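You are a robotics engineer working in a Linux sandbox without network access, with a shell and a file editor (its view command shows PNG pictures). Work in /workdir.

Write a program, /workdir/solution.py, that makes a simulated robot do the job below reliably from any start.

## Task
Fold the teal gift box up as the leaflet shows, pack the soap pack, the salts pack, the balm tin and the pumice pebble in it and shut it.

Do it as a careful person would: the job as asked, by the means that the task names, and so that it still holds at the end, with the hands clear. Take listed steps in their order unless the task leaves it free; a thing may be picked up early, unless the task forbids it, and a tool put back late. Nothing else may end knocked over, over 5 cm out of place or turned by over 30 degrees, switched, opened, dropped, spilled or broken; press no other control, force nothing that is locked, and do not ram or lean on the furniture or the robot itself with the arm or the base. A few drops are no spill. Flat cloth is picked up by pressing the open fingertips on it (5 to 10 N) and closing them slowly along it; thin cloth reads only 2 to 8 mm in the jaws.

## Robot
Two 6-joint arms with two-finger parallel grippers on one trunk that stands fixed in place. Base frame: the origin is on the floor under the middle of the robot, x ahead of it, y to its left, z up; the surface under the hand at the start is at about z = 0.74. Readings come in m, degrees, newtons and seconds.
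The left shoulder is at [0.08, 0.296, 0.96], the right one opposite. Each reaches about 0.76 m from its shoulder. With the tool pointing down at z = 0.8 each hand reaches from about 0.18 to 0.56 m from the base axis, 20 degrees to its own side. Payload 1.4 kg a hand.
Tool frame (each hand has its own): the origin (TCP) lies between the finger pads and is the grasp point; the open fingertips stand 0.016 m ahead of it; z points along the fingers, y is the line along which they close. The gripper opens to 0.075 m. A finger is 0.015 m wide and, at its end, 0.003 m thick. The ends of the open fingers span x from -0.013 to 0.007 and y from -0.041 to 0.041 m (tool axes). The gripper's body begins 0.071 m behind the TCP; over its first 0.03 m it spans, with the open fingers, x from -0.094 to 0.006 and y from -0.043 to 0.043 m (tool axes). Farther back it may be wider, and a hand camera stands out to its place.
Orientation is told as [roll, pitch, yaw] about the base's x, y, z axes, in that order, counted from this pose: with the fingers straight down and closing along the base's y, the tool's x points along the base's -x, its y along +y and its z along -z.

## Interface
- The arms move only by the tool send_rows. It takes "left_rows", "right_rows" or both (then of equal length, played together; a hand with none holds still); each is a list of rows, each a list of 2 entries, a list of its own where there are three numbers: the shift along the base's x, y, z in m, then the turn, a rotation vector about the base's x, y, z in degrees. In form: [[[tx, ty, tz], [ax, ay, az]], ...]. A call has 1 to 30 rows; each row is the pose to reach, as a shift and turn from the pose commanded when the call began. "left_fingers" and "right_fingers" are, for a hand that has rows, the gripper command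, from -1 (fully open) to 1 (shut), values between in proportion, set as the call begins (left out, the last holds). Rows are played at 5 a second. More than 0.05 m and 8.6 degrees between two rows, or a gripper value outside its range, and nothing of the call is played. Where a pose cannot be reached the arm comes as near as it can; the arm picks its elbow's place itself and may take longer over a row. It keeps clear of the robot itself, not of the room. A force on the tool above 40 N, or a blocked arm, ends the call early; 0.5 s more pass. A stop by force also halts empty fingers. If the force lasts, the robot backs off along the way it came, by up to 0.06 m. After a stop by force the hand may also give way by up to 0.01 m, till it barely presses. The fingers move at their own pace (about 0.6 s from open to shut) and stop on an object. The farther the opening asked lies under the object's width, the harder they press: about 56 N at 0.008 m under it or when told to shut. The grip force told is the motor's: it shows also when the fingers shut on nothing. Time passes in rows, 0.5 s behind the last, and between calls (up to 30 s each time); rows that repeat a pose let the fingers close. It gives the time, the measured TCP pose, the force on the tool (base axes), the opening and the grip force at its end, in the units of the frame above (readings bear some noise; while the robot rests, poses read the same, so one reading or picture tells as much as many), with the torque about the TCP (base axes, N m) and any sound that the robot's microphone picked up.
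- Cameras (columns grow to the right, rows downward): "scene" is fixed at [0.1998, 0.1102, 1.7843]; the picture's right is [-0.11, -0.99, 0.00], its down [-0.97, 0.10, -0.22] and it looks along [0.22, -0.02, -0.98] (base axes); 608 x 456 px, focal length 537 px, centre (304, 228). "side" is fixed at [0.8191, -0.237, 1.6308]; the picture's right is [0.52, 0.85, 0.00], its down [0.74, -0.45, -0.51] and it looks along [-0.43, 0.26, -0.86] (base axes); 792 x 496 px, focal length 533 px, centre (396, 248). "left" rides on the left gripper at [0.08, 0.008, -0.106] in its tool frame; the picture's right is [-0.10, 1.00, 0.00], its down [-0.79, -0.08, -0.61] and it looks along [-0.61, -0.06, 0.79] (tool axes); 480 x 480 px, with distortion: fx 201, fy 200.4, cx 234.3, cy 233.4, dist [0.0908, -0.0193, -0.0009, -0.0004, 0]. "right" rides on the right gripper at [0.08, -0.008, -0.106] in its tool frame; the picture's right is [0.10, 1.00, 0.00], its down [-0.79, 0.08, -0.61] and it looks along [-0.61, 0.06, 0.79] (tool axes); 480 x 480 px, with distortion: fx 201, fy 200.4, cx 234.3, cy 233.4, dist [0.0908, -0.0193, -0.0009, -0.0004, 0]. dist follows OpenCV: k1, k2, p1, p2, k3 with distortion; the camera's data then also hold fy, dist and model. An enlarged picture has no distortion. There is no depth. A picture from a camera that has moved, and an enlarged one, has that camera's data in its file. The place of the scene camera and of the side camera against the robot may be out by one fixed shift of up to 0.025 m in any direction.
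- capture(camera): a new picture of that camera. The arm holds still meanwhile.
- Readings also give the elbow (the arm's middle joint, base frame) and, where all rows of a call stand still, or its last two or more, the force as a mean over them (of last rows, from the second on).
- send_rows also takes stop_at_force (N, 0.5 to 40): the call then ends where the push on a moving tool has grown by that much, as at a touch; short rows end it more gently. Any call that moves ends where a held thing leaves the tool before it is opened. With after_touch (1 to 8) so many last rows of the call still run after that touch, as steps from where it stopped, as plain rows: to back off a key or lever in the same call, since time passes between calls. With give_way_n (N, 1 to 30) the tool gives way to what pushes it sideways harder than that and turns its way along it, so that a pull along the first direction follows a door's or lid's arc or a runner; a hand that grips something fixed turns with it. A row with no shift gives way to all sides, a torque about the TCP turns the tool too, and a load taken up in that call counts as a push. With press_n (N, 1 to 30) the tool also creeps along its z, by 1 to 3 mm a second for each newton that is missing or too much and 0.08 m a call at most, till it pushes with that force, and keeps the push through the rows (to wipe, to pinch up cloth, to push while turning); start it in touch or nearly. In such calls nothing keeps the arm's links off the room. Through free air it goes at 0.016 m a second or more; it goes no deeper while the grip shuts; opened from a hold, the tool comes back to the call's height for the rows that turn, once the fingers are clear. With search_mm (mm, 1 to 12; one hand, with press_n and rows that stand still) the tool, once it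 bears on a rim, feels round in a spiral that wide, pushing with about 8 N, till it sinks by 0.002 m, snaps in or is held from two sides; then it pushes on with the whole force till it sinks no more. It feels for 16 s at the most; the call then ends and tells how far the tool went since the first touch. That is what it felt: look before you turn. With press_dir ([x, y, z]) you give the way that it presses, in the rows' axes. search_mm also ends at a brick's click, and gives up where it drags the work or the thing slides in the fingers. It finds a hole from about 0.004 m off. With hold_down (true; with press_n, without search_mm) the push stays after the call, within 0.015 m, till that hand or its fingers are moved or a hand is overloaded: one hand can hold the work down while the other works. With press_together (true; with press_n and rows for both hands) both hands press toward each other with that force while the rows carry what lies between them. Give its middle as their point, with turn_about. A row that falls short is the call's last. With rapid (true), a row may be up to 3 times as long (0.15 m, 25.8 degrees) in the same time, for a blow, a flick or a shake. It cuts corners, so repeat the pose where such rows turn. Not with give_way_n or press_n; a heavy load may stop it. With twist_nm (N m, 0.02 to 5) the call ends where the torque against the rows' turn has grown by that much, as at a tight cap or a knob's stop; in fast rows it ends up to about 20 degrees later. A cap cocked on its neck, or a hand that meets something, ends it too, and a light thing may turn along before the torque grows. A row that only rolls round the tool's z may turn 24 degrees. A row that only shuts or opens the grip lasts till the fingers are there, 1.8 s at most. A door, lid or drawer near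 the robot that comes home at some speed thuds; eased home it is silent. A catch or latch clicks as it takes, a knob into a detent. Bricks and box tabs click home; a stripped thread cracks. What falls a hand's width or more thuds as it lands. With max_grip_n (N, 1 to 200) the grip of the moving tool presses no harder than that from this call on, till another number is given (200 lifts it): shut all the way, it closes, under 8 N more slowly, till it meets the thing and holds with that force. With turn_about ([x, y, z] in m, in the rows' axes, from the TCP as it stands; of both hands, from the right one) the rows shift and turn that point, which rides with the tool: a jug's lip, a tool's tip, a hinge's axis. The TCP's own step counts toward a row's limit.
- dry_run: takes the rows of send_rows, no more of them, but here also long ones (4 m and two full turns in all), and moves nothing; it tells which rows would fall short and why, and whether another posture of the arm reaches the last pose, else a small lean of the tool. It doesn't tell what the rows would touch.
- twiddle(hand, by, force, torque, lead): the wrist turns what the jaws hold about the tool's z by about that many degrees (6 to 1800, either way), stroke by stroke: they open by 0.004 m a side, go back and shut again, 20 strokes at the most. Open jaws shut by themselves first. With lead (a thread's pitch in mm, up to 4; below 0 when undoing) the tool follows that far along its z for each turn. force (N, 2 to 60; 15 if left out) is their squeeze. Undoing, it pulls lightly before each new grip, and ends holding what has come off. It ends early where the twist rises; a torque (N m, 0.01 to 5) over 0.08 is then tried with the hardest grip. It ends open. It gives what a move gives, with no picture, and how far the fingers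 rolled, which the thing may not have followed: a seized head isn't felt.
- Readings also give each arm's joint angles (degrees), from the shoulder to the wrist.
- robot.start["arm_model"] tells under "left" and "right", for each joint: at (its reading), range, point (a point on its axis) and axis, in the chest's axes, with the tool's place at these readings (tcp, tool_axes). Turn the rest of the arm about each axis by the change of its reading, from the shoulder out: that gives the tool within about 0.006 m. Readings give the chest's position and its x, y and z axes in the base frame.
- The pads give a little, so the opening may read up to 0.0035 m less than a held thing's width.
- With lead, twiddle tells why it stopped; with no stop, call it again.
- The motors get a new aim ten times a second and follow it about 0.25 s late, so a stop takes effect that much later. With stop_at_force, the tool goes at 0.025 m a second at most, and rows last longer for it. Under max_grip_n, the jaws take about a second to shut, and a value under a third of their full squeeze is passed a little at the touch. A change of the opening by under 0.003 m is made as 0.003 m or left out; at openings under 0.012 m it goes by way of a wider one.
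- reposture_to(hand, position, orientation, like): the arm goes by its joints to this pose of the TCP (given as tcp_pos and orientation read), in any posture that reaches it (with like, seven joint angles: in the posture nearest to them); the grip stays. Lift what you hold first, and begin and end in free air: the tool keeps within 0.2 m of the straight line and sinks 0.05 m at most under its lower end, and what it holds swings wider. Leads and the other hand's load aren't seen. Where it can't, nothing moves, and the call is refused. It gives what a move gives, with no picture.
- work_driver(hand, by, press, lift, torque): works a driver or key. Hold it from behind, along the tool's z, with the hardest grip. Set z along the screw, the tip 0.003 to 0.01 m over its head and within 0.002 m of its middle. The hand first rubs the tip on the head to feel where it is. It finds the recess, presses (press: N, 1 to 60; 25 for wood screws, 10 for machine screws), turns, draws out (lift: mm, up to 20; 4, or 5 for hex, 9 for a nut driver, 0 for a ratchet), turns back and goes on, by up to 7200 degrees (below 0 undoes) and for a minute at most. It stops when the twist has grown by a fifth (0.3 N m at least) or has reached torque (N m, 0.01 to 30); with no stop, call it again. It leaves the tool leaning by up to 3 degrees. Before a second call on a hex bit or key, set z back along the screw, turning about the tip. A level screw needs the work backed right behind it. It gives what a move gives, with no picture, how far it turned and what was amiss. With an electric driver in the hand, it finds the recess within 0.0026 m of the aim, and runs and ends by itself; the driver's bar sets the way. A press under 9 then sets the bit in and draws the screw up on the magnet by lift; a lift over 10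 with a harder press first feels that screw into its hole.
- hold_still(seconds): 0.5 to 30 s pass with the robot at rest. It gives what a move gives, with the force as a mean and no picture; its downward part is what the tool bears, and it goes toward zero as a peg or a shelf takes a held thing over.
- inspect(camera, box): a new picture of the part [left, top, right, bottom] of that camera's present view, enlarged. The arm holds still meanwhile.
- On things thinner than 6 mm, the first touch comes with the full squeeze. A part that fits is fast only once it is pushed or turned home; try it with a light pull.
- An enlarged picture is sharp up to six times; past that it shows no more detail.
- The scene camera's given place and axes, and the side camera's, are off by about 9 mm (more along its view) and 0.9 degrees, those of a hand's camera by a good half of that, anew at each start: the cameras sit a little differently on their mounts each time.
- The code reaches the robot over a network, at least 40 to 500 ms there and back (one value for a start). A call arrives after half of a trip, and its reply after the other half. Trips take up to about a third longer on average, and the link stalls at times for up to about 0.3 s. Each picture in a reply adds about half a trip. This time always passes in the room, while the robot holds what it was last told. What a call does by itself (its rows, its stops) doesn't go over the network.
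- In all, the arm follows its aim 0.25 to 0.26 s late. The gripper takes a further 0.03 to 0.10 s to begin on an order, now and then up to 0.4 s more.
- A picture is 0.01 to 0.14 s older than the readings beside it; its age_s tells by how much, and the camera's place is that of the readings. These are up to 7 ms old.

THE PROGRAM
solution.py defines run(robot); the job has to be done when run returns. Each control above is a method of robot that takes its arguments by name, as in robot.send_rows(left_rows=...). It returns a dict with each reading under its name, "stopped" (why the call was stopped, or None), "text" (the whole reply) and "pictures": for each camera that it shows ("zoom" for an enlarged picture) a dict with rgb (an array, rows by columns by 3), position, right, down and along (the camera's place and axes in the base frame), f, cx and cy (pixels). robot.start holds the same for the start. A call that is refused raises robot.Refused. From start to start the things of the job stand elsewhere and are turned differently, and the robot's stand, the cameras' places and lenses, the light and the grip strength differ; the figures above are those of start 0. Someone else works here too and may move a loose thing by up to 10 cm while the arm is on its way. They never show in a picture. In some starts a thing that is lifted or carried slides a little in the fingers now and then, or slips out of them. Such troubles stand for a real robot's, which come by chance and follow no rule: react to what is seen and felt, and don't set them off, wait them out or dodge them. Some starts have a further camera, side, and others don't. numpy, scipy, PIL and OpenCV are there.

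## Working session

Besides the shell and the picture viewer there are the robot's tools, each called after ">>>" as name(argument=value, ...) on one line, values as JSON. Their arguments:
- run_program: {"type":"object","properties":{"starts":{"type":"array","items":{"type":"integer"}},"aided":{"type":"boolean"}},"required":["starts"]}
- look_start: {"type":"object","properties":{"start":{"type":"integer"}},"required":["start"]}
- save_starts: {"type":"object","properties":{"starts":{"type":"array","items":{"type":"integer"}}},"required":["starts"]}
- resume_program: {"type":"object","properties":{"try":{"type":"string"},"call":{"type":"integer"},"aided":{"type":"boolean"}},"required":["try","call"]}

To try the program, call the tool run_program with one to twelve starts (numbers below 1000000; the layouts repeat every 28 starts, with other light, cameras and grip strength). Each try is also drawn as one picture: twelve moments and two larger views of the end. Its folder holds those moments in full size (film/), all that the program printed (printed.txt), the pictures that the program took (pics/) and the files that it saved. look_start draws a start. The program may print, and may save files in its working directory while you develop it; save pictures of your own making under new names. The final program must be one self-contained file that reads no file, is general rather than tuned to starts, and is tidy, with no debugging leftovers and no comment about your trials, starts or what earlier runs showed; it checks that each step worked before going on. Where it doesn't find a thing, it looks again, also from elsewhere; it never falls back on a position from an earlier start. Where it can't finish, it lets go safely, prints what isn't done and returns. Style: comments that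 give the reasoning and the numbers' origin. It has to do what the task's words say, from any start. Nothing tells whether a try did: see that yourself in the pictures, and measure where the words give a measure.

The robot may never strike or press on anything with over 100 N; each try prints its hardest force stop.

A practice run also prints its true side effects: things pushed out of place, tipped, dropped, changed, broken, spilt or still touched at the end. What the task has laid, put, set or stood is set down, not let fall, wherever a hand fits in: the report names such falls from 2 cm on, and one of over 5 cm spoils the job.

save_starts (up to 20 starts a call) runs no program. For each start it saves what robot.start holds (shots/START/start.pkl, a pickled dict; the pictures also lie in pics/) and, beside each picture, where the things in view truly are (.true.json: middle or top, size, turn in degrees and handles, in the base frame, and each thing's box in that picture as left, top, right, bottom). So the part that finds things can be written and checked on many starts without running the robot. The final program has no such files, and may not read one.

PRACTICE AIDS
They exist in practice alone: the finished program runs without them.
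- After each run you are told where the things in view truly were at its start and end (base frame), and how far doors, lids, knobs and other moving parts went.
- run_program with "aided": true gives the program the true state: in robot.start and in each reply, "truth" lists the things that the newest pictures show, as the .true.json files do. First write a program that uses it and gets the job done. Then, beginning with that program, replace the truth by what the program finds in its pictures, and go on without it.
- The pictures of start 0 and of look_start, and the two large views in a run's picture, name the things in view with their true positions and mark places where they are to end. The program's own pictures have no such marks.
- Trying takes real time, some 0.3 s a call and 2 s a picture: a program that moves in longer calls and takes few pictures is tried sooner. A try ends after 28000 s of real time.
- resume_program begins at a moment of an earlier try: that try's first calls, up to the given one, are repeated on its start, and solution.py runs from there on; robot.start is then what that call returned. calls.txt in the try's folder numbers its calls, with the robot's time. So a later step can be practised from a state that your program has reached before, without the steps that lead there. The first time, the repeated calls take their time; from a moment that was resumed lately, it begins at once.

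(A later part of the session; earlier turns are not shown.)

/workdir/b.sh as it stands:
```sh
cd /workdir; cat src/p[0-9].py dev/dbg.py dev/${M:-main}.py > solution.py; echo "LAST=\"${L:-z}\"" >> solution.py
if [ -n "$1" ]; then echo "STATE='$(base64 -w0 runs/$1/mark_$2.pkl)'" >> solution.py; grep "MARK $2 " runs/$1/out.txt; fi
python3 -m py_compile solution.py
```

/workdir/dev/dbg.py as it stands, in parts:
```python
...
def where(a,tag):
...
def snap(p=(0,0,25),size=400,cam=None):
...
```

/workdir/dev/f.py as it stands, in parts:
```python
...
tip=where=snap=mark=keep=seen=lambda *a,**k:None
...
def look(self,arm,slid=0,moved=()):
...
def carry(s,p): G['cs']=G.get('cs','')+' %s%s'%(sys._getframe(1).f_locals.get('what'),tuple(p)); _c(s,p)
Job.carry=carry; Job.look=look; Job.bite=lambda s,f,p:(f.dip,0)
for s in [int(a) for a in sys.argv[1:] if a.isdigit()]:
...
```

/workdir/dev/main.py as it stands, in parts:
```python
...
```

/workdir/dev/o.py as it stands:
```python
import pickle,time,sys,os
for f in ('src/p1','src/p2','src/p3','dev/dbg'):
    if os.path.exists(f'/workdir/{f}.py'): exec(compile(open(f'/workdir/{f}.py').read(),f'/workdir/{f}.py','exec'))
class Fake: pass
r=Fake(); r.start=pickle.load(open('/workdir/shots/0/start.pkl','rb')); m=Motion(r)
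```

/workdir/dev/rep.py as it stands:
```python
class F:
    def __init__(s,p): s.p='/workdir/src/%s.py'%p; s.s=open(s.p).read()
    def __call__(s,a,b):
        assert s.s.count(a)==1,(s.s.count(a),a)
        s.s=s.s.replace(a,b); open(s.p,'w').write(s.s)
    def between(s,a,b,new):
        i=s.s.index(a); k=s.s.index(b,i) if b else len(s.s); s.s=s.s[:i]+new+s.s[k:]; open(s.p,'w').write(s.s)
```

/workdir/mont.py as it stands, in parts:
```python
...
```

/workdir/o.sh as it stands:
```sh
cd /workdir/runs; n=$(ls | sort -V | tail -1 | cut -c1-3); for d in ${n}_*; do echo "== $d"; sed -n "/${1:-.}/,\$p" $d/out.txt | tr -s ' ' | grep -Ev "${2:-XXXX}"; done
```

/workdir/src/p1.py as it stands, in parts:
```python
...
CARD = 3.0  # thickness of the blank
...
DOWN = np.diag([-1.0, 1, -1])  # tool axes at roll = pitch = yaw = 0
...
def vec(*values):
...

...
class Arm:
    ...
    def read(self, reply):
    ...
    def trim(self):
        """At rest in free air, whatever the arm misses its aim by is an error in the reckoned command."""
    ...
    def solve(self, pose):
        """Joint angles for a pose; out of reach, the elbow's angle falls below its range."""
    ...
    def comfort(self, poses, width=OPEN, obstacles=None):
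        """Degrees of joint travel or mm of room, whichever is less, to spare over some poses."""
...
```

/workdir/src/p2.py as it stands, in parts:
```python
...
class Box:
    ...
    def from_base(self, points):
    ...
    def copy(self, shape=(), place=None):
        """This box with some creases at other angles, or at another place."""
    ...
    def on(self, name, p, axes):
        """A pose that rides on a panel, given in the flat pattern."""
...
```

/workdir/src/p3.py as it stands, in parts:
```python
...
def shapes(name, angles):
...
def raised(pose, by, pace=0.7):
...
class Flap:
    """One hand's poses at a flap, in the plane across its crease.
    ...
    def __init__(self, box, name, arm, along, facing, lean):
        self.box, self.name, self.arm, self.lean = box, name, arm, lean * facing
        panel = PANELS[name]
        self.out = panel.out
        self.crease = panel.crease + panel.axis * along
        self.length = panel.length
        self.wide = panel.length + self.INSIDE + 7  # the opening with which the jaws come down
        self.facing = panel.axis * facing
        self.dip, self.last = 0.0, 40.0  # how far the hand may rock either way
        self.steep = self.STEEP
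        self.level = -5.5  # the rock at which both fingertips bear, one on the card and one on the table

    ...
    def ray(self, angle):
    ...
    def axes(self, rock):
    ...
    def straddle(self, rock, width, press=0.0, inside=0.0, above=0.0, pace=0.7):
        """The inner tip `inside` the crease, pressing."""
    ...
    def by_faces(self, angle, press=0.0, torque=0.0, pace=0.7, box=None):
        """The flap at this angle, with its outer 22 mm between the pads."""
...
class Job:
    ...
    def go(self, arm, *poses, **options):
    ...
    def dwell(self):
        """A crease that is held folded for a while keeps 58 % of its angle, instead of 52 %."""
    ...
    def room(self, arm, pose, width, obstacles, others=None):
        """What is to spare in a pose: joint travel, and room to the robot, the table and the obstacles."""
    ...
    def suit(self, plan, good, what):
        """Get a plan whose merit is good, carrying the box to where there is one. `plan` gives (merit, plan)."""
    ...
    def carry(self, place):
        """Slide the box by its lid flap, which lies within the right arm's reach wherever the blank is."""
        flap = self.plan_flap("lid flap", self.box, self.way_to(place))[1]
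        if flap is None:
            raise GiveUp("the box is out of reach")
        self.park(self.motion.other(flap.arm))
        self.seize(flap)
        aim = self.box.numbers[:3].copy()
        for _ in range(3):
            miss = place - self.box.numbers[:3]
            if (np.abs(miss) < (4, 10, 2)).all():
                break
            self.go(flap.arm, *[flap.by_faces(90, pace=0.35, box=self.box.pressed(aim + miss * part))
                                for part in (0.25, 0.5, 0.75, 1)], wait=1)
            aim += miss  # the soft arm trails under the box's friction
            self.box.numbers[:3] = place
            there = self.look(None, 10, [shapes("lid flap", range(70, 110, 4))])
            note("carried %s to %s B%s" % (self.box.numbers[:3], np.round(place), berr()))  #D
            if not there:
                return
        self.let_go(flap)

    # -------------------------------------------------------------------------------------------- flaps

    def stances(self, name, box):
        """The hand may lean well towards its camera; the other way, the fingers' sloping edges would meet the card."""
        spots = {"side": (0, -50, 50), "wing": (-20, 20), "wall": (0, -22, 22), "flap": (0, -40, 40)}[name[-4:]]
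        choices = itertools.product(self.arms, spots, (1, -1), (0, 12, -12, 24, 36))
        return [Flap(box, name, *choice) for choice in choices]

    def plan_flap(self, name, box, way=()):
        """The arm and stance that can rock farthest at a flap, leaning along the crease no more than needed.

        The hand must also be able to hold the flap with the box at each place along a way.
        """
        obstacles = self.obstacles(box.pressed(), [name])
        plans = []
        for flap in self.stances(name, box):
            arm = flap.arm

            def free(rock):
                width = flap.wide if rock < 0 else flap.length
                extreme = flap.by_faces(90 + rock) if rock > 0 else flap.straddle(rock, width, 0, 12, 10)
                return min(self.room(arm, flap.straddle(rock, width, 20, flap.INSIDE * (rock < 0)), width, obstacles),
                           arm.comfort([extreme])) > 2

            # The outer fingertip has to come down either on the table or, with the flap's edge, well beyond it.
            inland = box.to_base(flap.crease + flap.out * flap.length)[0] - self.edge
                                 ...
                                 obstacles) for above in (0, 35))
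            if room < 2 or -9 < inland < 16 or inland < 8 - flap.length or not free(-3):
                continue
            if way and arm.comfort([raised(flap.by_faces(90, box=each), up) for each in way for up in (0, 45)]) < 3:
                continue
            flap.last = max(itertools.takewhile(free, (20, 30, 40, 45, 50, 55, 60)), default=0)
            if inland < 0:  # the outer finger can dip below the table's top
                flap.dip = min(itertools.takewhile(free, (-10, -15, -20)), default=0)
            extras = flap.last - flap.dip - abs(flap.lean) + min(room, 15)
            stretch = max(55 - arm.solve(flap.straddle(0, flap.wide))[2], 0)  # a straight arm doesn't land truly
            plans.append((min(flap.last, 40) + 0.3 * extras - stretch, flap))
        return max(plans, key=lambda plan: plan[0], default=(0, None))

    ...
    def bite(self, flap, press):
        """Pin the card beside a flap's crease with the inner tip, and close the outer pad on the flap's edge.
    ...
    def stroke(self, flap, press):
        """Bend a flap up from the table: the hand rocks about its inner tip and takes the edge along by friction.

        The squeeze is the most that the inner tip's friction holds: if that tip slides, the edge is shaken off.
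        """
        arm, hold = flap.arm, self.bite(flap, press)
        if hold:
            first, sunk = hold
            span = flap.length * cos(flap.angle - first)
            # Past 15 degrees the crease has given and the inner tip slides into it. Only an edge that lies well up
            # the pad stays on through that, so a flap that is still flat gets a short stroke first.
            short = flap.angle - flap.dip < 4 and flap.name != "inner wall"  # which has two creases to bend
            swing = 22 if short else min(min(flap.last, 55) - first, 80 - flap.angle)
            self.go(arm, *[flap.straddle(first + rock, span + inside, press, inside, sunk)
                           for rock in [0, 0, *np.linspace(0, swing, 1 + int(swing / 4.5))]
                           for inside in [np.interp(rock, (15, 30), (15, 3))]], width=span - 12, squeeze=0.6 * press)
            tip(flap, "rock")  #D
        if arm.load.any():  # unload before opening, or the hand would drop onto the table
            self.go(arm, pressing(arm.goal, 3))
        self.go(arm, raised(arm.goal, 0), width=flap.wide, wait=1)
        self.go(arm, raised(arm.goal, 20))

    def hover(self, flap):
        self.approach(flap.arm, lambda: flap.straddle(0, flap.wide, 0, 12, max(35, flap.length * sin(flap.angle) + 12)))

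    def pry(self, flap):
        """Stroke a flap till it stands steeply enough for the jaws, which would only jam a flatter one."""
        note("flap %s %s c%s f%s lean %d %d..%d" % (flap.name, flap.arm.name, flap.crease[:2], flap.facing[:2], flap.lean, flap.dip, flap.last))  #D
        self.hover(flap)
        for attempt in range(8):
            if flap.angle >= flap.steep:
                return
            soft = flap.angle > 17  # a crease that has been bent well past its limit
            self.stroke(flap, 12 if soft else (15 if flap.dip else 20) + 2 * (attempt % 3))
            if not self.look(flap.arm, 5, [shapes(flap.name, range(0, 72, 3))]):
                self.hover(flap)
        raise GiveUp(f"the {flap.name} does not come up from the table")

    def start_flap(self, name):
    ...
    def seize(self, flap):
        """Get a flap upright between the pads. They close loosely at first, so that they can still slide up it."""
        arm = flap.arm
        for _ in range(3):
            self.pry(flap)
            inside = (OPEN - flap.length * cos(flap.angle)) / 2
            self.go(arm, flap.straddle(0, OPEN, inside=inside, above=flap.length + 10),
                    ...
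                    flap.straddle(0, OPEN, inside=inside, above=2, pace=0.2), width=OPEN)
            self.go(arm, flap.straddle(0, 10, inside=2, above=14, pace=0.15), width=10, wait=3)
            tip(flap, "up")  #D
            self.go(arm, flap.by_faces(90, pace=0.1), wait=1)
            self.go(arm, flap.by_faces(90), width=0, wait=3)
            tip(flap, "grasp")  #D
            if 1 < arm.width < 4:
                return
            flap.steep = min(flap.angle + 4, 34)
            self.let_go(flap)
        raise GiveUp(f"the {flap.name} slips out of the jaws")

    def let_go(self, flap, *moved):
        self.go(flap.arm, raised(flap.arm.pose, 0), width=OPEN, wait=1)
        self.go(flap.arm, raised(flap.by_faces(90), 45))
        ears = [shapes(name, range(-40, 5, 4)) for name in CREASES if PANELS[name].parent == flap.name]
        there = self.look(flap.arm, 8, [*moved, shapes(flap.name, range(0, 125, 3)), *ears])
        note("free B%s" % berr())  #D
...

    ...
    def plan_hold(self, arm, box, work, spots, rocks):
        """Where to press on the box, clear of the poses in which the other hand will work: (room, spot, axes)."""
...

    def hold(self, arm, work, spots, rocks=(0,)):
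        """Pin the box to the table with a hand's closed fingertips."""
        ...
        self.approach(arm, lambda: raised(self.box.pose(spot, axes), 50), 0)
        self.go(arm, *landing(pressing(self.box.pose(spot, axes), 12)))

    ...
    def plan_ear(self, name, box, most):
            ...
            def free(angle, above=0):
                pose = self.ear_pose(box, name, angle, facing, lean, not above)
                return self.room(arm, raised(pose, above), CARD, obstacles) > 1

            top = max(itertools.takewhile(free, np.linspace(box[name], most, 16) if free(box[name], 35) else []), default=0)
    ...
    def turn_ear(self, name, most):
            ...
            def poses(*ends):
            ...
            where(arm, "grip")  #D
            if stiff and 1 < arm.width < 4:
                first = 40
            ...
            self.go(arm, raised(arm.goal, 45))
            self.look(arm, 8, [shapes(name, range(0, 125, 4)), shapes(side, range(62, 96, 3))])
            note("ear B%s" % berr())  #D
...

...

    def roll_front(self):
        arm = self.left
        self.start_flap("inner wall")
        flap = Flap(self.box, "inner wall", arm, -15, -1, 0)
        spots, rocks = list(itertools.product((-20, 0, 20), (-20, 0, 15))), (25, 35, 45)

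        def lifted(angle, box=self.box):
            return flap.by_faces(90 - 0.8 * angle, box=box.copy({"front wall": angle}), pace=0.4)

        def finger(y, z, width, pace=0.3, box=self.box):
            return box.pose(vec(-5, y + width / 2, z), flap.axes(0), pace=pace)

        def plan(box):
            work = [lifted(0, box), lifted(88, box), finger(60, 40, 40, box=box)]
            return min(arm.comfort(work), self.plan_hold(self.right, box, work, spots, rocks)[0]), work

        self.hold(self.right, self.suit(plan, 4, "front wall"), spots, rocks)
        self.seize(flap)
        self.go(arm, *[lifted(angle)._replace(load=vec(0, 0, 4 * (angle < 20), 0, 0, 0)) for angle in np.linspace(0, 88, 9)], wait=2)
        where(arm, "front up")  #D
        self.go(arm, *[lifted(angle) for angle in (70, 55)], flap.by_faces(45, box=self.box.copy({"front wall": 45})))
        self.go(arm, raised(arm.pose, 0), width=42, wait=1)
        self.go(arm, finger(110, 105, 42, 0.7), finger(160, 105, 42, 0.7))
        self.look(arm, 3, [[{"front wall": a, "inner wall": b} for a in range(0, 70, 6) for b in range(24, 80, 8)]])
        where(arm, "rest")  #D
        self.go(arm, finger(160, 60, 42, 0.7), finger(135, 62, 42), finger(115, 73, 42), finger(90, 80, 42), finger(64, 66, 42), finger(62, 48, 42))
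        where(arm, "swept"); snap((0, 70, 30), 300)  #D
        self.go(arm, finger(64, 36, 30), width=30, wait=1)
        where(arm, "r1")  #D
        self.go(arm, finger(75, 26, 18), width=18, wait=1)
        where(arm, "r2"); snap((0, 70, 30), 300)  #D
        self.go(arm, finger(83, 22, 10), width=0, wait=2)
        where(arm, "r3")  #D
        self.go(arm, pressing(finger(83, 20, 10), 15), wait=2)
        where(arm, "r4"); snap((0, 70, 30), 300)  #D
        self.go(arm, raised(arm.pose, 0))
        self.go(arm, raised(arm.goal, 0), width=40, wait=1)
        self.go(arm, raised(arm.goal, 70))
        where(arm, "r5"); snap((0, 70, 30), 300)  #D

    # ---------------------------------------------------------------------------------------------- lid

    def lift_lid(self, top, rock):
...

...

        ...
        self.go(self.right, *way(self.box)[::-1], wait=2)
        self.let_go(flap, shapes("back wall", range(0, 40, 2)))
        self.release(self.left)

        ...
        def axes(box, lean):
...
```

View /workdir/pics/m.png

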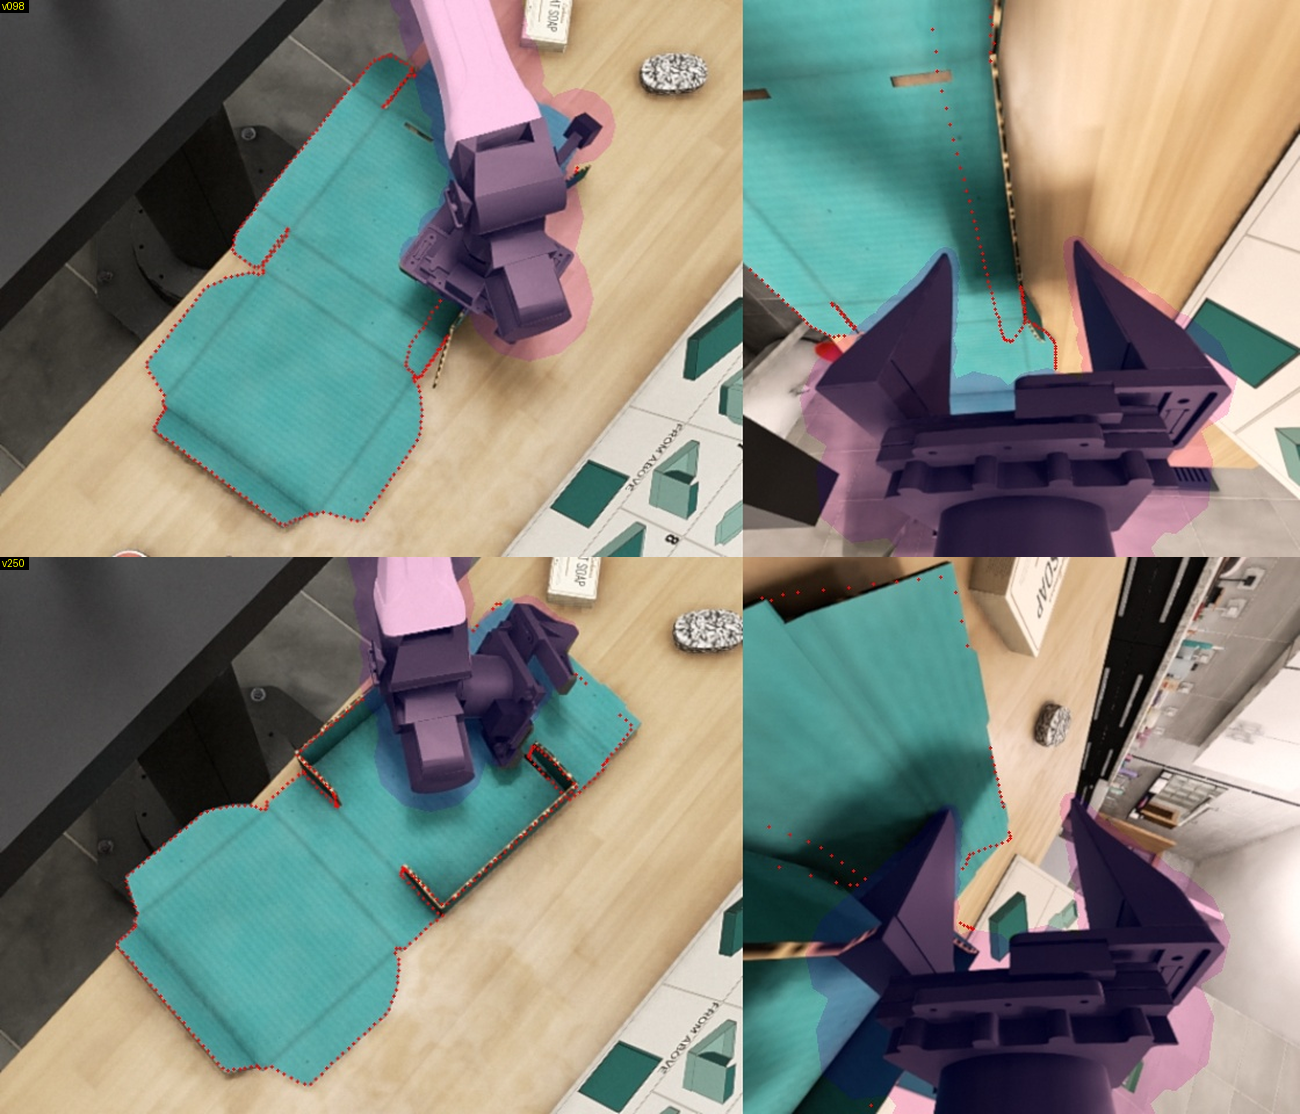

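```bash
cd /workdir && cat > /tmp/e.py <<'EOF'
exec(open('/workdir/dev/rep.py').read()); rep=F('p3')
rep('self.level = -5.5 ','self.level = -4.7 ')
rep('''    def stances(self, name, box):''','''    def stances(self, name, box, leans):''')
rep('(1, -1), (0, 12, -12, 24, 36))','(1, -1), leans)')
rep('''        plans = []
        for flap in self.stances(name, box):''','''        plans = []
        for flap in self.stances(name, box, (0, 6, -6, 12, -12)):  # a pad that leans more catches the edge by a corner only''')
rep('''        for flap in self.stances(name, box):
            def free(rock):
                return self.room''','''        for flap in self.stances(name, box, (0, 12, -12, 24, 36)):
            def free(rock):
                return self.room''')
rep('extras = flap.last - flap.dip - abs(flap.lean) + min(room, 15)','extras = flap.last - flap.dip - 1.4 * abs(flap.lean) + min(room, 15)')
rep('''        arm, hold = flap.arm, self.bite(flap, press)
        if hold:''','''        arm, hold = flap.arm, self.bite(flap, press)
        low, high = flap.angle - 12, flap.angle + 9
        if hold:''')
rep('''            tip(flap, "rock")  #D
''','''            tip(flap, "rock")  #D
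            high = max(high + 3, 0.75 * swing * (arm.width > span - 9))
''')
rep('''        self.go(arm, raised(arm.goal, 20))

''','''        self.go(arm, raised(arm.goal, 20))
        return np.arange(max(low, 0), high + 1, 3)

''')
rep('''the edge is shaken off.
''','''the edge is shaken off.
        Gives the angles at which the flap may now rest, by what the jaws felt.
''')
rep('''            self.stroke(flap, 12 if soft else (15 if flap.dip else 20) + 2 * (attempt % 3))
            if not self.look(flap.arm, 5, [shapes(flap.name, range(0, 72, 3))]):''','''            angles = self.stroke(flap, 12 if soft else (15 if flap.dip else 20) + 2 * (attempt % 3))
            if not self.look(flap.arm, 5, [shapes(flap.name, angles)]):''')
rep('for attempt in range(8):','for attempt in range(12):')
rep('''            flap.steep = min(flap.angle + 4, 34)
            self.let_go(flap)''','''            flap.steep = min(flap.angle + 4, 32)
            self.let_go(flap, range(0, int(flap.steep), 3))''')
rep('def let_go(self, flap, *moved):','def let_go(self, flap, angles=range(36, 64, 3), *moved):')
rep('shapes(flap.name, range(0, 125, 3)), *ears]','shapes(flap.name, angles), *ears]')
rep('''            self.let_go(flap)
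            if flap.angle > 0.53''','''            self.let_go(flap, (90 + flap.last) * np.linspace(0.42, 0.62, 11))
            if flap.angle > 0.53''')
rep('self.let_go(flap, shapes("back wall"','self.let_go(flap, range(10, 64, 3), shapes("back wall"')
rep('shapes("lid flap", range(70, 110, 4))','shapes("lid flap", [88])')
rep('''            if stiff and 1 < arm.width < 4:''','''            gripped = 1 < arm.width < 4
            if stiff and gripped:''')
rep('''            if 1 < arm.width < 4:
                self.go(arm, *poses(first, top)''','''            if gripped:
                self.go(arm, *poses(first, top)''')
rep('''            self.look(arm, 8, [shapes(name, range(0, 125, 4)), shapes(side, range(62, 96, 3))])''','''            angles = top * np.linspace(0.35, 0.63, 12) if gripped else range(-32, 100, 4)
            self.look(arm, 8, [shapes(name, angles), shapes(side, range(74, 96, 3))])''')
rep('''                return self.room(arm, raised(pose, above), CARD, obstacles) > 1
''','''                return self.room(arm, raised(pose, above), CARD, obstacles) > 1 and arm.solve(pose)[2] > 38
''')
rep.between('    def roll_front(self):','    # ---------------------------------------------------------------------------------------------- lid','''    def roll_front(self):
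        arm = self.left
        self.start_flap("inner wall")
        flap = Flap(self.box, "inner wall", arm, -15, -1, 0)
        spots, rocks = list(itertools.product((-20, 0, 20), (-20, 0, 15))), (25, 35, 45)

        def lifted(angle, push=0.0, box=self.box):
            pose = flap.by_faces(90 - 0.8 * angle, box=box.copy({"front wall": angle}), pace=0.3)
            return pose._replace(load=np.r_[box.axes @ flap.ray(angle + 90) * push, 0, 0, 0])

        def finger(y, z, width, push=0.0, press=0.0, box=self.box):
            return box.pose(vec(-5, y + width / 2, z), flap.axes(0), vec(0, -push, -press), pace=0.25)

        def plan(box):
            work = [lifted(0, 0, box), lifted(92, 0, box), finger(60, 40, 40, box=box)]
            return min(arm.comfort(work), self.plan_hold(self.right, box, work, spots, rocks)[0]), work

        self.hold(self.right, self.suit(plan, 8, "front wall"), spots, rocks, 20)
        where(self.right, "holder")  #D
        self.seize(flap)
        self.go(arm, *[lifted(angle, 5 if angle < 20 else 3) for angle in np.linspace(0, 92, 9)], wait=2)
        where(arm, "front up"); where(self.right, "holder")  #D
        self.dwell()
        self.go(arm, lifted(70), flap.by_faces(38, box=self.box.copy({"front wall": 52})))
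        self.go(arm, raised(arm.pose, 0), width=44, wait=1)
        self.go(arm, finger(105, 112, 44), finger(150, 112, 44))
        self.look(arm, 5, [[{"front wall": a, "inner wall": b} for a in range(25, 65, 5) for b in range(20, 60, 7)]])
        arm.trim()
        where(arm, "rest")  #D
        _, y, z = self.box.from_base(self.box.on("inner wall", vec(0, 180, -3), DOWN).p)
        self.go(arm, finger(y + 20, 112, 44), finger(y + 20, z, 44), finger(y, z, 44), finger(100, 85, 44), finger(80, 84, 44), finger(64, 74, 44))
        where(arm, "swept"); snap((0, 70, 30), 300)  #D
        self.go(arm, finger(59, 60, 44), finger(60, 46, 44, 0, 2))
        where(arm, "r0")  #D
        self.go(arm, finger(63, 46, 30, 2, 2), finger(63, 32, 30, 2, 3), width=30, wait=1)
        where(arm, "r1")  #D
        self.go(arm, finger(75, 25, 18, 1, 4), width=18, wait=1)
        where(arm, "r2"); snap((0, 70, 30), 300)  #D
        self.go(arm, finger(83, 22, 10, 0, 4), width=0, wait=3)
        where(arm, "r3")  #D
        self.go(arm, finger(83, 20, 10, 0, 15), wait=2)
        where(arm, "r4"); snap((0, 70, 30), 300)  #D
        self.go(arm, raised(arm.pose, 0))
        self.go(arm, raised(arm.goal, 0), width=40, wait=1)
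        self.go(arm, raised(arm.goal, 70))
        where(arm, "r5"); snap((0, 70, 30), 300)  #D

''')
rep('def hold(self, arm, work, spots, rocks=(0,)):','def hold(self, arm, work, spots, rocks=(0,), press=12):')
rep('self.box.pose(spot, axes), 12)))','self.box.pose(spot, axes), press)))')
EOF
python3 /tmp/e.py; sed -i "s/Job.bite=lambda s,f,p:(f.dip,0)/Job.bite=lambda s,f,p:(f.dip,0)/" dev/f.py; python3 dev/f.py 0 | cut -c1-200; grep -B3 -A2 'grasp w3 g[0-9] ' runs/054_start0/out.txt | cut -c1-120; L=g ./b.sh 054_start0 f
```

```text
0 ok 202 [406.  50.  -6.] T545  inner wall(406, 85, -6) lid(406, 50, -6)
78 rock w51 g1 t47 I(-17 -2) fbe-22/-22 ns76/11
83 flap near side left c[-101.5    0. ] f[0. 1.] lean 12 0..60 ffe?/-23 ns36/37
88 up w11 g4 t-0 I(-6 23) ffe-22/-23 fbe?/-22 ns70/37
90 grasp w3 g8 t-0 I(-4 28) ns85/37
  >> 91 the left forearm leant on something, up to 12 N
92 over w4 g13 t56 I(-32 7) fbe-22/-22 ns143/37 nfe-14/1 nbe-15/-0
MARK f 250 T622
```

>>> resume_program(try="054_start0", call=250, aided=true)

```text
start 0: the program ran to its end; ended at 702 s after 32 calls; force stops 0; side effects: gift box is still touched; picture: runs/055_start0/film.png
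truly, at the start (base frame, m): teal gift box middle [0.386, 0.062, 0.741], turned -159.0 degrees; soap pack middle [0.326, 0.433, 0.751], turned -120.0 degrees; teal gift box inside top [0.387, 0.061, 0.743], turned -159.0 degrees; salts pack middle [0.531, -0.302, 0.751], turned -141.0 degrees; balm tin middle [0.316, -0.292, 0.75], turned 1.0 degrees; pumice pebble middle [0.446, 0.416, 0.751], turned 67.0 degrees; teal gift box inner wall middle [0.325, 0.221, 0.741], turned to 0.0 degrees (shut 90.0, open 0.0); teal gift box right back ear middle [0.311, -0.091, 0.741], turned to 0.0 degrees (shut 90.0, open 0.0); teal gift box wall top middle [0.335, 0.196, 0.741], turned to -0.0 degrees (shut 90.0, open 0.0); teal gift box front wall middle [0.344, 0.17, 0.741], turned to -0.0 degrees (shut 90.0, open 0.0); teal gift box right lid wing middle [0.361, -0.194, 0.741], turned to 0.0 degrees (shut 90.0, open 0.0); teal gift box back wall middle [0.428, -0.046, 0.741], turned to -0.0 degrees (shut 90.0, open 0.0); teal gift box right side middle [0.269, 0.017, 0.741], turned to 0.0 degrees (shut 90.0, open 0.0); teal gift box left front ear middle [0.461, 0.217, 0.741], turned to -0.0 degrees (shut 90.0, open 0.0); teal gift box right front ear middle [0.227, 0.126, 0.741], turned to -0.0 degrees (shut 90.0, open 0.0); teal gift box lid middle [0.468, -0.149, 0.741], turned to 0.0 degrees (shut 90.0, open 0.0)
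truly, at the end (base frame, m): teal gift box middle [0.466, 0.115, 0.741], turned 155.0 degrees; soap pack middle [0.326, 0.433, 0.751], turned -120.0 degrees; teal gift box inside top [0.465, 0.113, 0.743], turned 155.0 degrees; salts pack middle [0.53, -0.307, 0.751], turned -146.0 degrees; balm tin middle [0.316, -0.292, 0.75], turned 1.0 degrees; pumice pebble middle [0.446, 0.416, 0.751], turned 67.0 degrees; teal gift box inner wall middle [0.509, 0.207, 0.797], turned to 72.4 degrees (shut 90.0, open 0.0); teal gift box wall top middle [0.518, 0.225, 0.783], turned to 27.5 degrees (shut 90.0, open 0.0); teal gift box right back ear middle [0.36, 0.069, 0.767], turned to 92.3 degrees (shut 90.0, open 0.0); teal gift box back wall middle [0.417, 0.01, 0.741], turned to 0.0 degrees (shut 90.0, open 0.0); teal gift box right side middle [0.373, 0.159, 0.766], turned to 85.6 degrees (shut 90.0, open 0.0); teal gift box front wall middle [0.511, 0.211, 0.761], turned to 51.9 degrees (shut 90.0, open 0.0); teal gift box right front ear middle [0.437, 0.228, 0.768], turned to 86.4 degrees (shut 90.0, open 0.0); teal gift box left back ear middle [0.498, 0.005, 0.766], turned to 93.8 degrees (shut 90.0, open 0.0); teal gift box left front ear middle [0.571, 0.165, 0.767], turned to 86.7 degrees (shut 90.0, open 0.0); teal gift box left side middle [0.559, 0.071, 0.766], turned to 87.8 degrees (shut 90.0, open 0.0)
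truly, parts that move: teal gift box inner wall turns from 90 (shut) to 0 (open) degrees: 0 at the start, 0 to 127.8 on the way, 72.4 at the end; teal gift box right back ear turns from 90 (shut) to 0 (open) degrees: 0 at the start, -14.7 to 154.5 on the way, 92.3 at the end; teal gift box wall top turns from 90 (shut) to 0 (open) degrees: -0 at the start, -0.3 to 55.1 on the way, 27.5 at the end; teal gift box front wall turns from 90 (shut) to 0 (open) degrees: -0 at the start, -2.1 to 90.7 on the way, 51.9 at the end; teal gift box right lid wing turns from 90 (shut) to 0 (open) degrees: 0 at the start, 0 to 0.2 on the way, 0.2 at the end; teal gift box back wall turns from 90 (shut) to 0 (open) degrees: -0 at the start, -1.2 to 0.8 on the way, 0 at the end; teal gift box right side turns from 90 (shut) to 0 (open) degrees: 0 at the start, 0 to 142.9 on the way, 85.6 at the end; teal gift box left front ear turns from 90 (shut) to 0 (open) degrees: -0 at the start, -41.6 to 145 on the way, 86.7 at the end
```

```bash
cd /workdir && ./o.sh . | cut -c1-150
```

```text
== 055_start0
255 holder r p[-20 -27 0] e[ 0 -7 -4] w0.0 g43 F[ 3 7 15] B[ 6 -1 0] wt2/0 iw?/27 lf?/51 fs87/88 ffe86/87 fbe94/94 ns84/84 nfe86/92 nbe92/90
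255 flap inner wall left c[-15. 146.5] f[-1. -0.] lean 0 0..40 
260 up w12 g10 t1 I(9 26) wt12/0 iw48/27 nfe86/91
262 grasp w3 g12 t-0 I(-1 34) wt16/0 iw69/27
263 front up l p[-17 94 83] e[-2 12 5] w2.9 g11 F[10 6 0] B[ 5 -2 0] fw66/0 wt8/0 iw38/27
263 holder r p[-21 -29 0] e[ 0 -7 -4] w0.0 g43 F[ 1 2 16] B[ 5 -2 0] 
269 rest l p[-10 177 111] e[-5 4 0] w44.4 g0 F[-13 -6 -2] B[ 5 -2 0] fw36/40 wt5/0 iw35/36
270 swept l p[-8 98 78] e[-3 12 4] w44.2 g0 F[13 5 2] B[ 5 -2 0] fw77/40 wt11/0 iw54/36
272 r0 l p[-9 89 51] e[-4 7 5] w44.4 g0 F[0 1 6] B[ 5 -2 0] wt16/0 iw94/36
273 r1 l p[-9 73 35] e[-4 -5 3] w30.5 g0 F[0 1 6] B[ 5 -2 0] fw90/40 iw114/36 ffe90/87 nfe90/90
274 r2 l p[-10 81 33] e[-5 -3 8] w19.7 g11 F[-7 -3 12] B[ 5 -2 0] wt16/0 iw128/36 ns86/85
276 r3 l p[-10 86 33] e[-5 -2 11] w12.0 g41 F[-9 -5 11] B[ 5 -2 0] wt36/0 iw127/36
277 r4 l p[-10 87 29] e[-5 -1 9] w8.4 g56 F[-3 -3 20] B[ 5 -2 0] wt53/0 iw124/36
281 r5 l p[-10 91 96] e[ 0 4 -3] w40.3 g0 F[-1 -1 -2] B[ 5 -2 0] fw52/40 wt28/0 iw72/36 ffe87/87 nfe86/90
MARK g 282 T701
```

```bash
cd /workdir && python3 mont.py 2 640 runs/055_start0/s2*.jpg
```

```text
(no output)
```

View /workdir/pics/m.png

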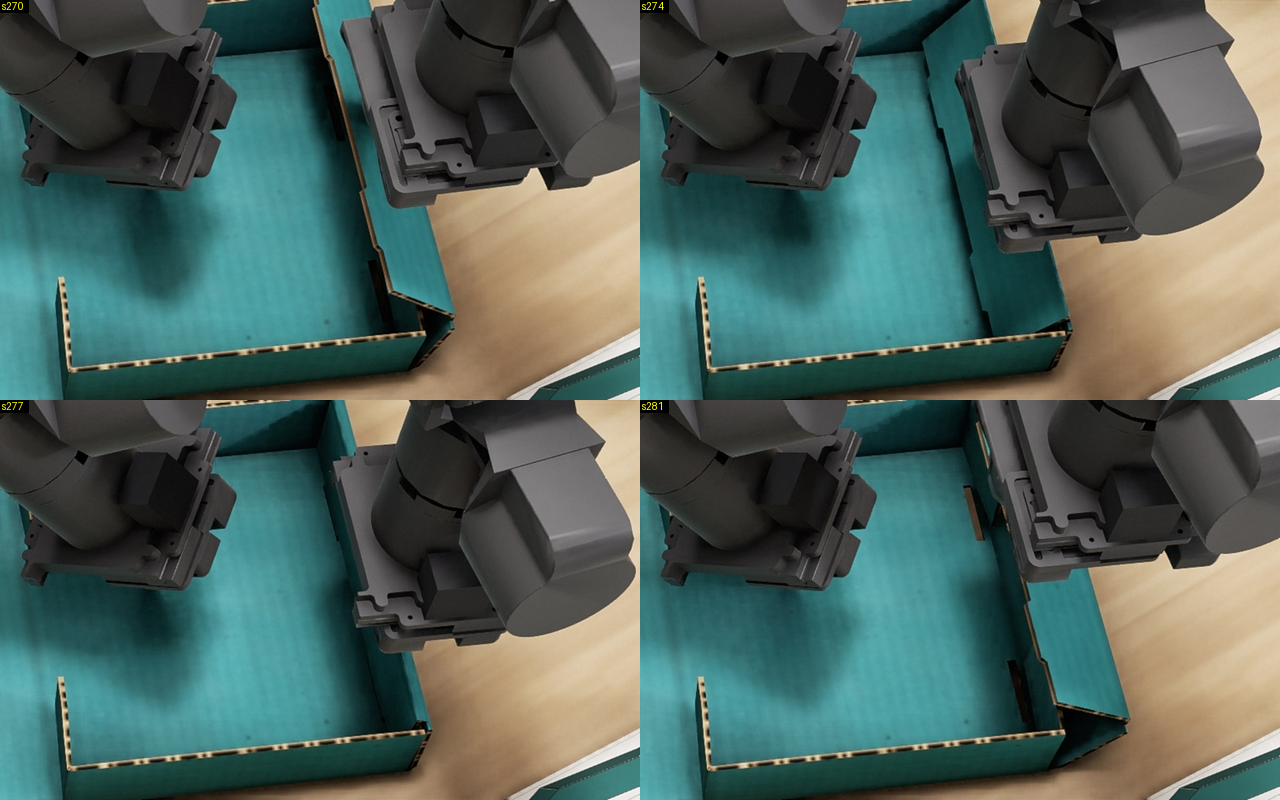

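```bash
cd /workdir; cat > /tmp/e.py <<'EOF'
exec(open('/workdir/dev/rep.py').read()); rep=F('p3')
rep('flap.straddle(0, 10, inside=2, above=14, pace=0.15), width=10, wait=3)','flap.straddle(0, 14, inside=2, above=14, pace=0.15), width=14, wait=3)')
rep('''        where(arm, "front up"); where(self.right, "holder")  #D
        self.dwell()
''','''        where(arm, "front up"); where(self.right, "holder")  #D
''')
rep('np.linspace(0, 92, 9)], wait=2)','np.linspace(0, 100, 9)], wait=4)')
rep('''        self.go(arm, finger(83, 20, 10, 0, 15), wait=2)
''','''        for sq, pr in ((200, 15), (200, 28), (40, 28), (30, 28), (22, 28), (200, 28), (15, 24)):
            self.go(arm, finger(83, 24, 10, 0, pr), width=0, squeeze=sq, wait=6)
            where(arm, "sq %d %d" % (sq, pr))  #D
''')
EOF
python3 /tmp/e.py; L=g ./b.sh 054_start0 f
```

```text
MARK f 250 T622
```

>>> resume_program(try="054_start0", call=250, aided=true)

```text
start 0: the program ran to its end; ended at 703 s after 37 calls; force stops 0; side effects: gift box is still touched; picture: runs/056_start0/film.png
truly, at the start (base frame, m): teal gift box middle [0.386, 0.062, 0.741], turned -159.0 degrees; soap pack middle [0.326, 0.433, 0.751], turned -120.0 degrees; teal gift box inside top [0.387, 0.061, 0.743], turned -159.0 degrees; salts pack middle [0.531, -0.302, 0.751], turned -141.0 degrees; balm tin middle [0.316, -0.292, 0.75], turned 1.0 degrees; pumice pebble middle [0.446, 0.416, 0.751], turned 67.0 degrees; teal gift box inner wall middle [0.325, 0.221, 0.741], turned to 0.0 degrees (shut 90.0, open 0.0); teal gift box right back ear middle [0.311, -0.091, 0.741], turned to 0.0 degrees (shut 90.0, open 0.0); teal gift box wall top middle [0.335, 0.196, 0.741], turned to -0.0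 degrees (shut 90.0, open 0.0); teal gift box front wall middle [0.344, 0.17, 0.741], turned to -0.0 degrees (shut 90.0, open 0.0); teal gift box right lid wing middle [0.361, -0.194, 0.741], turned to 0.0 degrees (shut 90.0, open 0.0); teal gift box back wall middle [0.428, -0.046, 0.741], turned to -0.0 degrees (shut 90.0, open 0.0); teal gift box right side middle [0.269, 0.017, 0.741], turned to 0.0 degrees (shut 90.0, open 0.0); teal gift box left front ear middle [0.461, 0.217, 0.741], turned to -0.0 degrees (shut 90.0, open 0.0); teal gift box right front ear middle [0.227, 0.126, 0.741], turned to -0.0 degrees (shut 90.0, open 0.0); teal gift box lid middle [0.468, -0.149, 0.741], turned to 0.0 degrees (shut 90.0, open 0.0)
truly, at the end (base frame, m): teal gift box middle [0.466, 0.115, 0.741], turned 155.0 degrees; soap pack middle [0.326, 0.433, 0.751], turned -120.0 degrees; teal gift box inside top [0.466, 0.114, 0.743], turned 155.0 degrees; salts pack middle [0.53, -0.307, 0.751], turned -146.0 degrees; balm tin middle [0.316, -0.292, 0.75], turned 1.0 degrees; pumice pebble middle [0.446, 0.416, 0.751], turned 67.0 degrees; teal gift box inner wall middle [0.529, 0.249, 0.79], turned to 37.6 degrees (shut 90.0, open 0.0); teal gift box wall top middle [0.525, 0.239, 0.766], turned to 5.4 degrees (shut 90.0, open 0.0); teal gift box right back ear middle [0.36, 0.069, 0.768], turned to 92.3 degrees (shut 90.0, open 0.0); teal gift box front wall middle [0.514, 0.218, 0.753], turned to 27.8 degrees (shut 90.0, open 0.0); teal gift box right front ear middle [0.437, 0.229, 0.768], turned to 86.1 degrees (shut 90.0, open 0.0); teal gift box back wall middle [0.417, 0.01, 0.741], turned to 0.0 degrees (shut 90.0, open 0.0); teal gift box right side middle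 [0.372, 0.159, 0.766], turned to 84.5 degrees (shut 90.0, open 0.0); teal gift box left front ear middle [0.571, 0.165, 0.767], turned to 86.6 degrees (shut 90.0, open 0.0); teal gift box left back ear middle [0.498, 0.005, 0.767], turned to 93.8 degrees (shut 90.0, open 0.0); teal gift box left side middle [0.559, 0.072, 0.766], turned to 87.0 degrees (shut 90.0, open 0.0)
truly, parts that move: teal gift box inner wall turns from 90 (shut) to 0 (open) degrees: 0 at the start, 0 to 72.7 on the way, 37.6 at the end; teal gift box right back ear turns from 90 (shut) to 0 (open) degrees: 0 at the start, 0 to 92.3 on the way, 92.3 at the end; teal gift box wall top turns from 90 (shut) to 0 (open) degrees: -0 at the start, -0 to 15.1 on the way, 5.4 at the end; teal gift box front wall turns from 90 (shut) to 0 (open) degrees: -0 at the start, -0.9 to 64.8 on the way, 27.8 at the end; teal gift box right lid wing turns from 90 (shut) to 0 (open) degrees: 0 at the start, 0 to 0 on the way, 0 at the end; teal gift box back wall turns from 90 (shut) to 0 (open) degrees: -0 at the start, -0 to -0 on the way, 0 at the end; teal gift box right side turns from 90 (shut) to 0 (open) degrees: 0 at the start, 0 to 84.5 on the way, 84.5 at the end; teal gift box left front ear turns from 90 (shut) to 0 (open) degrees: -0 at the start, -0 to 86.8 on the way, 86.6 at the end
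```

```bash
cd /workdir && ./o.sh . holder | cut -c1-150
```

```text
== 056_start0
255 flap inner wall left c[-15. 146.5] f[-1. -0.] lean 0 0..40 
260 up w14 g2 t2 I(15 25) wt8/0 iw35/28 nfe86/91
262 grasp w2 g56 t-0 I(-1 39) wt15/0 iw73/28
263 front up l p[-17 93 87] e[-2 19 10] w1.9 g56 F[10 5 2] B[ 5 -2 0] fw65/0 wt8/0 iw41/28
268 rest l p[ 2 183 113] e[ 7 10 3] w44.4 g0 F[-12 -5 -4] B[ 5 -3 0] fw31/34 wt5/0 iw38/39
269 swept l p[-10 92 76] e[-5 6 2] w44.4 g0 F[13 3 0] B[ 4 -3 0] 
271 r0 l p[-8 87 46] e[-3 5 0] w44.4 g0 F[1 1 2] B[ 4 -3 0] 
272 r1 l p[-9 72 27] e[-4 -6 -5] w30.5 g0 F[0 1 2] B[ 4 -3 0] 
273 r2 l p[-11 81 16] e[-6 -3 -9] w18.5 g0 F[-3 -2 1] B[ 4 -3 0] 
275 r3 l p[-12 88 12] e[ -7 0 -10] w0.0 g39 F[-10 -3 2] B[ 4 -3 0] 
276 sq 200 15 l p[-12 88 2] e[ -7 0 -22] w0.0 g39 F[-3 -2 4] B[ 4 -3 0] 
277 sq 200 28 l p[-12 88 0] e[ -7 0 -24] w0.0 g39 F[ 2 -1 17] B[ 4 -3 0] 
278 sq 40 28 l p[-12 87 0] e[ -7 -1 -24] w0.0 g40 F[ 2 -1 18] B[ 4 -3 0] 
279 sq 30 28 l p[-12 87 0] e[ -7 -1 -24] w0.0 g39 F[ 3 0 17] B[ 4 -3 0] 
280 sq 22 28 l p[-12 87 0] e[ -7 -1 -24] w0.0 g38 F[ 3 -1 16] B[ 4 -3 0] 
281 sq 200 28 l p[-13 88 0] e[ -8 0 -24] w0.0 g39 F[ 2 -1 18] B[ 4 -3 0] 
282 sq 15 24 l p[-12 88 0] e[ -7 0 -24] w0.0 g39 F[-8 -3 12] B[ 4 -3 0] 
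282 r4 l p[-12 88 0] e[ -7 0 -24] w0.0 g39 F[-8 -3 12] B[ 4 -3 0] 
286 r5 l p[-10 92 76] e[2 4 6] w40.1 g0 F[-1 -1 -2] B[ 4 -3 0] fw28/34
MARK g 287 T702
```

```bash
cd /workdir && cat > /tmp/e.py <<'EOF'
exec(open('/workdir/dev/rep.py').read()); rep=F('p3')
rep('flap.straddle(0, 14, inside=2, above=14, pace=0.15), width=14, wait=3)','flap.straddle(0, 14, inside=2, above=5, pace=0.15), width=14, wait=3)')
rep('''            self.go(arm, flap.by_faces(90, pace=0.1), wait=1)
            self.go(arm, flap.by_faces(90), width=0, wait=3)
''','''            self.go(arm, flap.by_faces(90, pace=0.2), width=0, wait=3)
''')
rep('''finger(y, z, 44), finger(100, 85, 44), finger(80, 84, 44), finger(64, 74, 44))''','''finger(y, z, 44), finger(105, 72, 44, 2), finger(80, 74, 44, 2), finger(64, 68, 44, 1))''')
rep('vec(0, 180, -3)','vec(0, 175, -3)')
EOF
python3 /tmp/e.py; L=g ./b.sh 054_start0 f
```

```text
MARK f 250 T622
```

>>> resume_program(try="054_start0", call=250, aided=true)

```text
start 0: the program ran to its end; ended at 700 s after 36 calls; force stops 0; side effects: gift box is still touched; picture: runs/057_start0/film.png
truly, at the start (base frame, m): teal gift box middle [0.386, 0.062, 0.741], turned -159.0 degrees; soap pack middle [0.326, 0.433, 0.751], turned -120.0 degrees; teal gift box inside top [0.387, 0.061, 0.743], turned -159.0 degrees; salts pack middle [0.531, -0.302, 0.751], turned -141.0 degrees; balm tin middle [0.316, -0.292, 0.75], turned 1.0 degrees; pumice pebble middle [0.446, 0.416, 0.751], turned 67.0 degrees; teal gift box inner wall middle [0.325, 0.221, 0.741], turned to 0.0 degrees (shut 90.0, open 0.0); teal gift box right back ear middle [0.311, -0.091, 0.741], turned to 0.0 degrees (shut 90.0, open 0.0); teal gift box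 wall top middle [0.335, 0.196, 0.741], turned to -0.0 degrees (shut 90.0, open 0.0); teal gift box front wall middle [0.344, 0.17, 0.741], turned to -0.0 degrees (shut 90.0, open 0.0); teal gift box right lid wing middle [0.361, -0.194, 0.741], turned to 0.0 degrees (shut 90.0, open 0.0); teal gift box back wall middle [0.428, -0.046, 0.741], turned to -0.0 degrees (shut 90.0, open 0.0); teal gift box right side middle [0.269, 0.017, 0.741], turned to 0.0 degrees (shut 90.0, open 0.0); teal gift box left front ear middle [0.461, 0.217, 0.741], turned to -0.0 degrees (shut 90.0, open 0.0); teal gift box right front ear middle [0.227, 0.126, 0.741], turned to -0.0 degrees (shut 90.0, open 0.0); teal gift box lid middle [0.468, -0.149, 0.741], turned to 0.0 degrees (shut 90.0, open 0.0)
truly, at the end (base frame, m): teal gift box middle [0.466, 0.115, 0.741], turned 155.0 degrees; soap pack middle [0.326, 0.433, 0.751], turned -120.0 degrees; teal gift box inside top [0.466, 0.114, 0.743], turned 155.0 degrees; salts pack middle [0.53, -0.307, 0.751], turned -146.0 degrees; balm tin middle [0.316, -0.292, 0.75], turned 1.0 degrees; pumice pebble middle [0.446, 0.416, 0.751], turned 67.0 degrees; teal gift box inner wall middle [0.524, 0.237, 0.778], turned to 93.0 degrees (shut 90.0, open 0.0); teal gift box wall top middle [0.527, 0.243, 0.755], turned to 5.5 degrees (shut 90.0, open 0.0); teal gift box right back ear middle [0.36, 0.069, 0.767], turned to 92.3 degrees (shut 90.0, open 0.0); teal gift box back wall middle [0.417, 0.01, 0.741], turned to 0.0 degrees (shut 90.0, open 0.0); teal gift box front wall middle [0.515, 0.219, 0.748], turned to 14.8 degrees (shut 90.0, open 0.0); teal gift box right side middle [0.373, 0.159, 0.766], turned to 85.6 degrees (shut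 90.0, open 0.0); teal gift box right front ear middle [0.438, 0.23, 0.768], turned to 82.5 degrees (shut 90.0, open 0.0); teal gift box left back ear middle [0.498, 0.005, 0.767], turned to 93.8 degrees (shut 90.0, open 0.0); teal gift box left front ear middle [0.571, 0.165, 0.767], turned to 86.2 degrees (shut 90.0, open 0.0); teal gift box left side middle [0.559, 0.071, 0.766], turned to 87.4 degrees (shut 90.0, open 0.0)
truly, parts that move: teal gift box inner wall turns from 90 (shut) to 0 (open) degrees: 0 at the start, 0 to 154.9 on the way, 93 at the end; teal gift box right back ear turns from 90 (shut) to 0 (open) degrees: 0 at the start, 0 to 92.3 on the way, 92.3 at the end; teal gift box wall top turns from 90 (shut) to 0 (open) degrees: -0 at the start, -0 to 16.1 on the way, 5.5 at the end; teal gift box front wall turns from 90 (shut) to 0 (open) degrees: -0 at the start, -0.9 to 72.1 on the way, 14.8 at the end; teal gift box right lid wing turns from 90 (shut) to 0 (open) degrees: 0 at the start, 0 to 0 on the way, 0 at the end; teal gift box back wall turns from 90 (shut) to 0 (open) degrees: -0 at the start, -0 to -0 on the way, 0 at the end; teal gift box right side turns from 90 (shut) to 0 (open) degrees: 0 at the start, 0 to 86.7 on the way, 85.6 at the end; teal gift box left front ear turns from 90 (shut) to 0 (open) degrees: -0 at the start, -0 to 87.6 on the way, 86.2 at the end
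```

```bash
cd /workdir && ./o.sh . holder | cut -c1-150
```

```text
== 057_start0
255 flap inner wall left c[-15. 146.5] f[-1. -0.] lean 0 0..40 
260 up w15 g4 t3 I(19 19) wt4/0 iw29/28 nfe86/91
261 grasp w2 g55 t0 I(0 41) wt13/0 iw72/28
262 front up l p[-13 94 86] e[ 2 20 10] w1.9 g56 F[8 6 2] B[ 4 -3 0] fw59/0 wt10/0 iw47/28
267 rest l p[ 0 183 109] e[ 6 10 -1] w43.9 g0 F[-12 -5 -3] B[ 5 -2 0] fw28/31 wt5/0 iw36/39
268 swept l p[ 2 95 75] e[7 9 7] w43.7 g0 F[12 6 2] B[ 5 -2 0] fw72/31 wt14/0 iw66/39
270 r0 l p[ 1 91 54] e[6 9 8] w43.9 g0 F[1 1 6] B[ 5 -2 0] fw70/31 iw95/39
271 r1 l p[ 2 86 51] e[ 7 8 19] w29.8 g0 F[ 7 5 15] B[ 5 -2 0] fw66/31 iw99/39 ns86/84
272 r2 l p[ 1 92 50] e[ 6 8 25] w17.5 g0 F[-1 -1 15] B[ 5 -2 0] iw100/39
274 r3 l p[ 2 124 29] e[ 7 36 7] w0.0 g43 F[-6 3 8] B[ 5 -2 0] fw20/31 iw117/39 nfe81/90
275 sq 200 15 l p[ 1 128 14] e[ 6 40 -10] w0.0 g43 F[1 4 6] B[ 5 -3 0] fw3/31 iw134/39
276 sq 200 28 l p[ 1 126 4] e[ 6 38 -20] w0.0 g43 F[ 1 5 17] B[ 5 -3 0] fw-0/31 iw155/39
277 sq 40 28 l p[ 1 125 4] e[ 6 37 -20] w0.0 g43 F[ 1 4 18] B[ 5 -3 0] 
278 sq 30 28 l p[ 1 125 4] e[ 6 37 -20] w0.0 g43 F[ 1 5 17] B[ 5 -3 0] 
279 sq 22 28 l p[ 1 125 4] e[ 6 37 -20] w0.0 g43 F[ 1 5 17] B[ 5 -3 0] nfe82/90
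280 sq 200 28 l p[ 1 125 4] e[ 6 37 -20] w0.0 g43 F[ 1 4 16] B[ 5 -3 0] 
281 sq 15 24 l p[ 1 125 5] e[ 6 37 -19] w0.0 g43 F[ 3 6 14] B[ 4 -3 0] 
281 r4 l p[ 1 125 5] e[ 6 37 -19] w0.0 g43 F[ 3 6 14] B[ 4 -3 0] 
285 r5 l p[ -1 145 75] e[-1 19 1] w40.1 g0 F[-1 0 -3] B[ 4 -3 0] fw15/31 wt6/0 iw93/39
MARK g 286 T700
```

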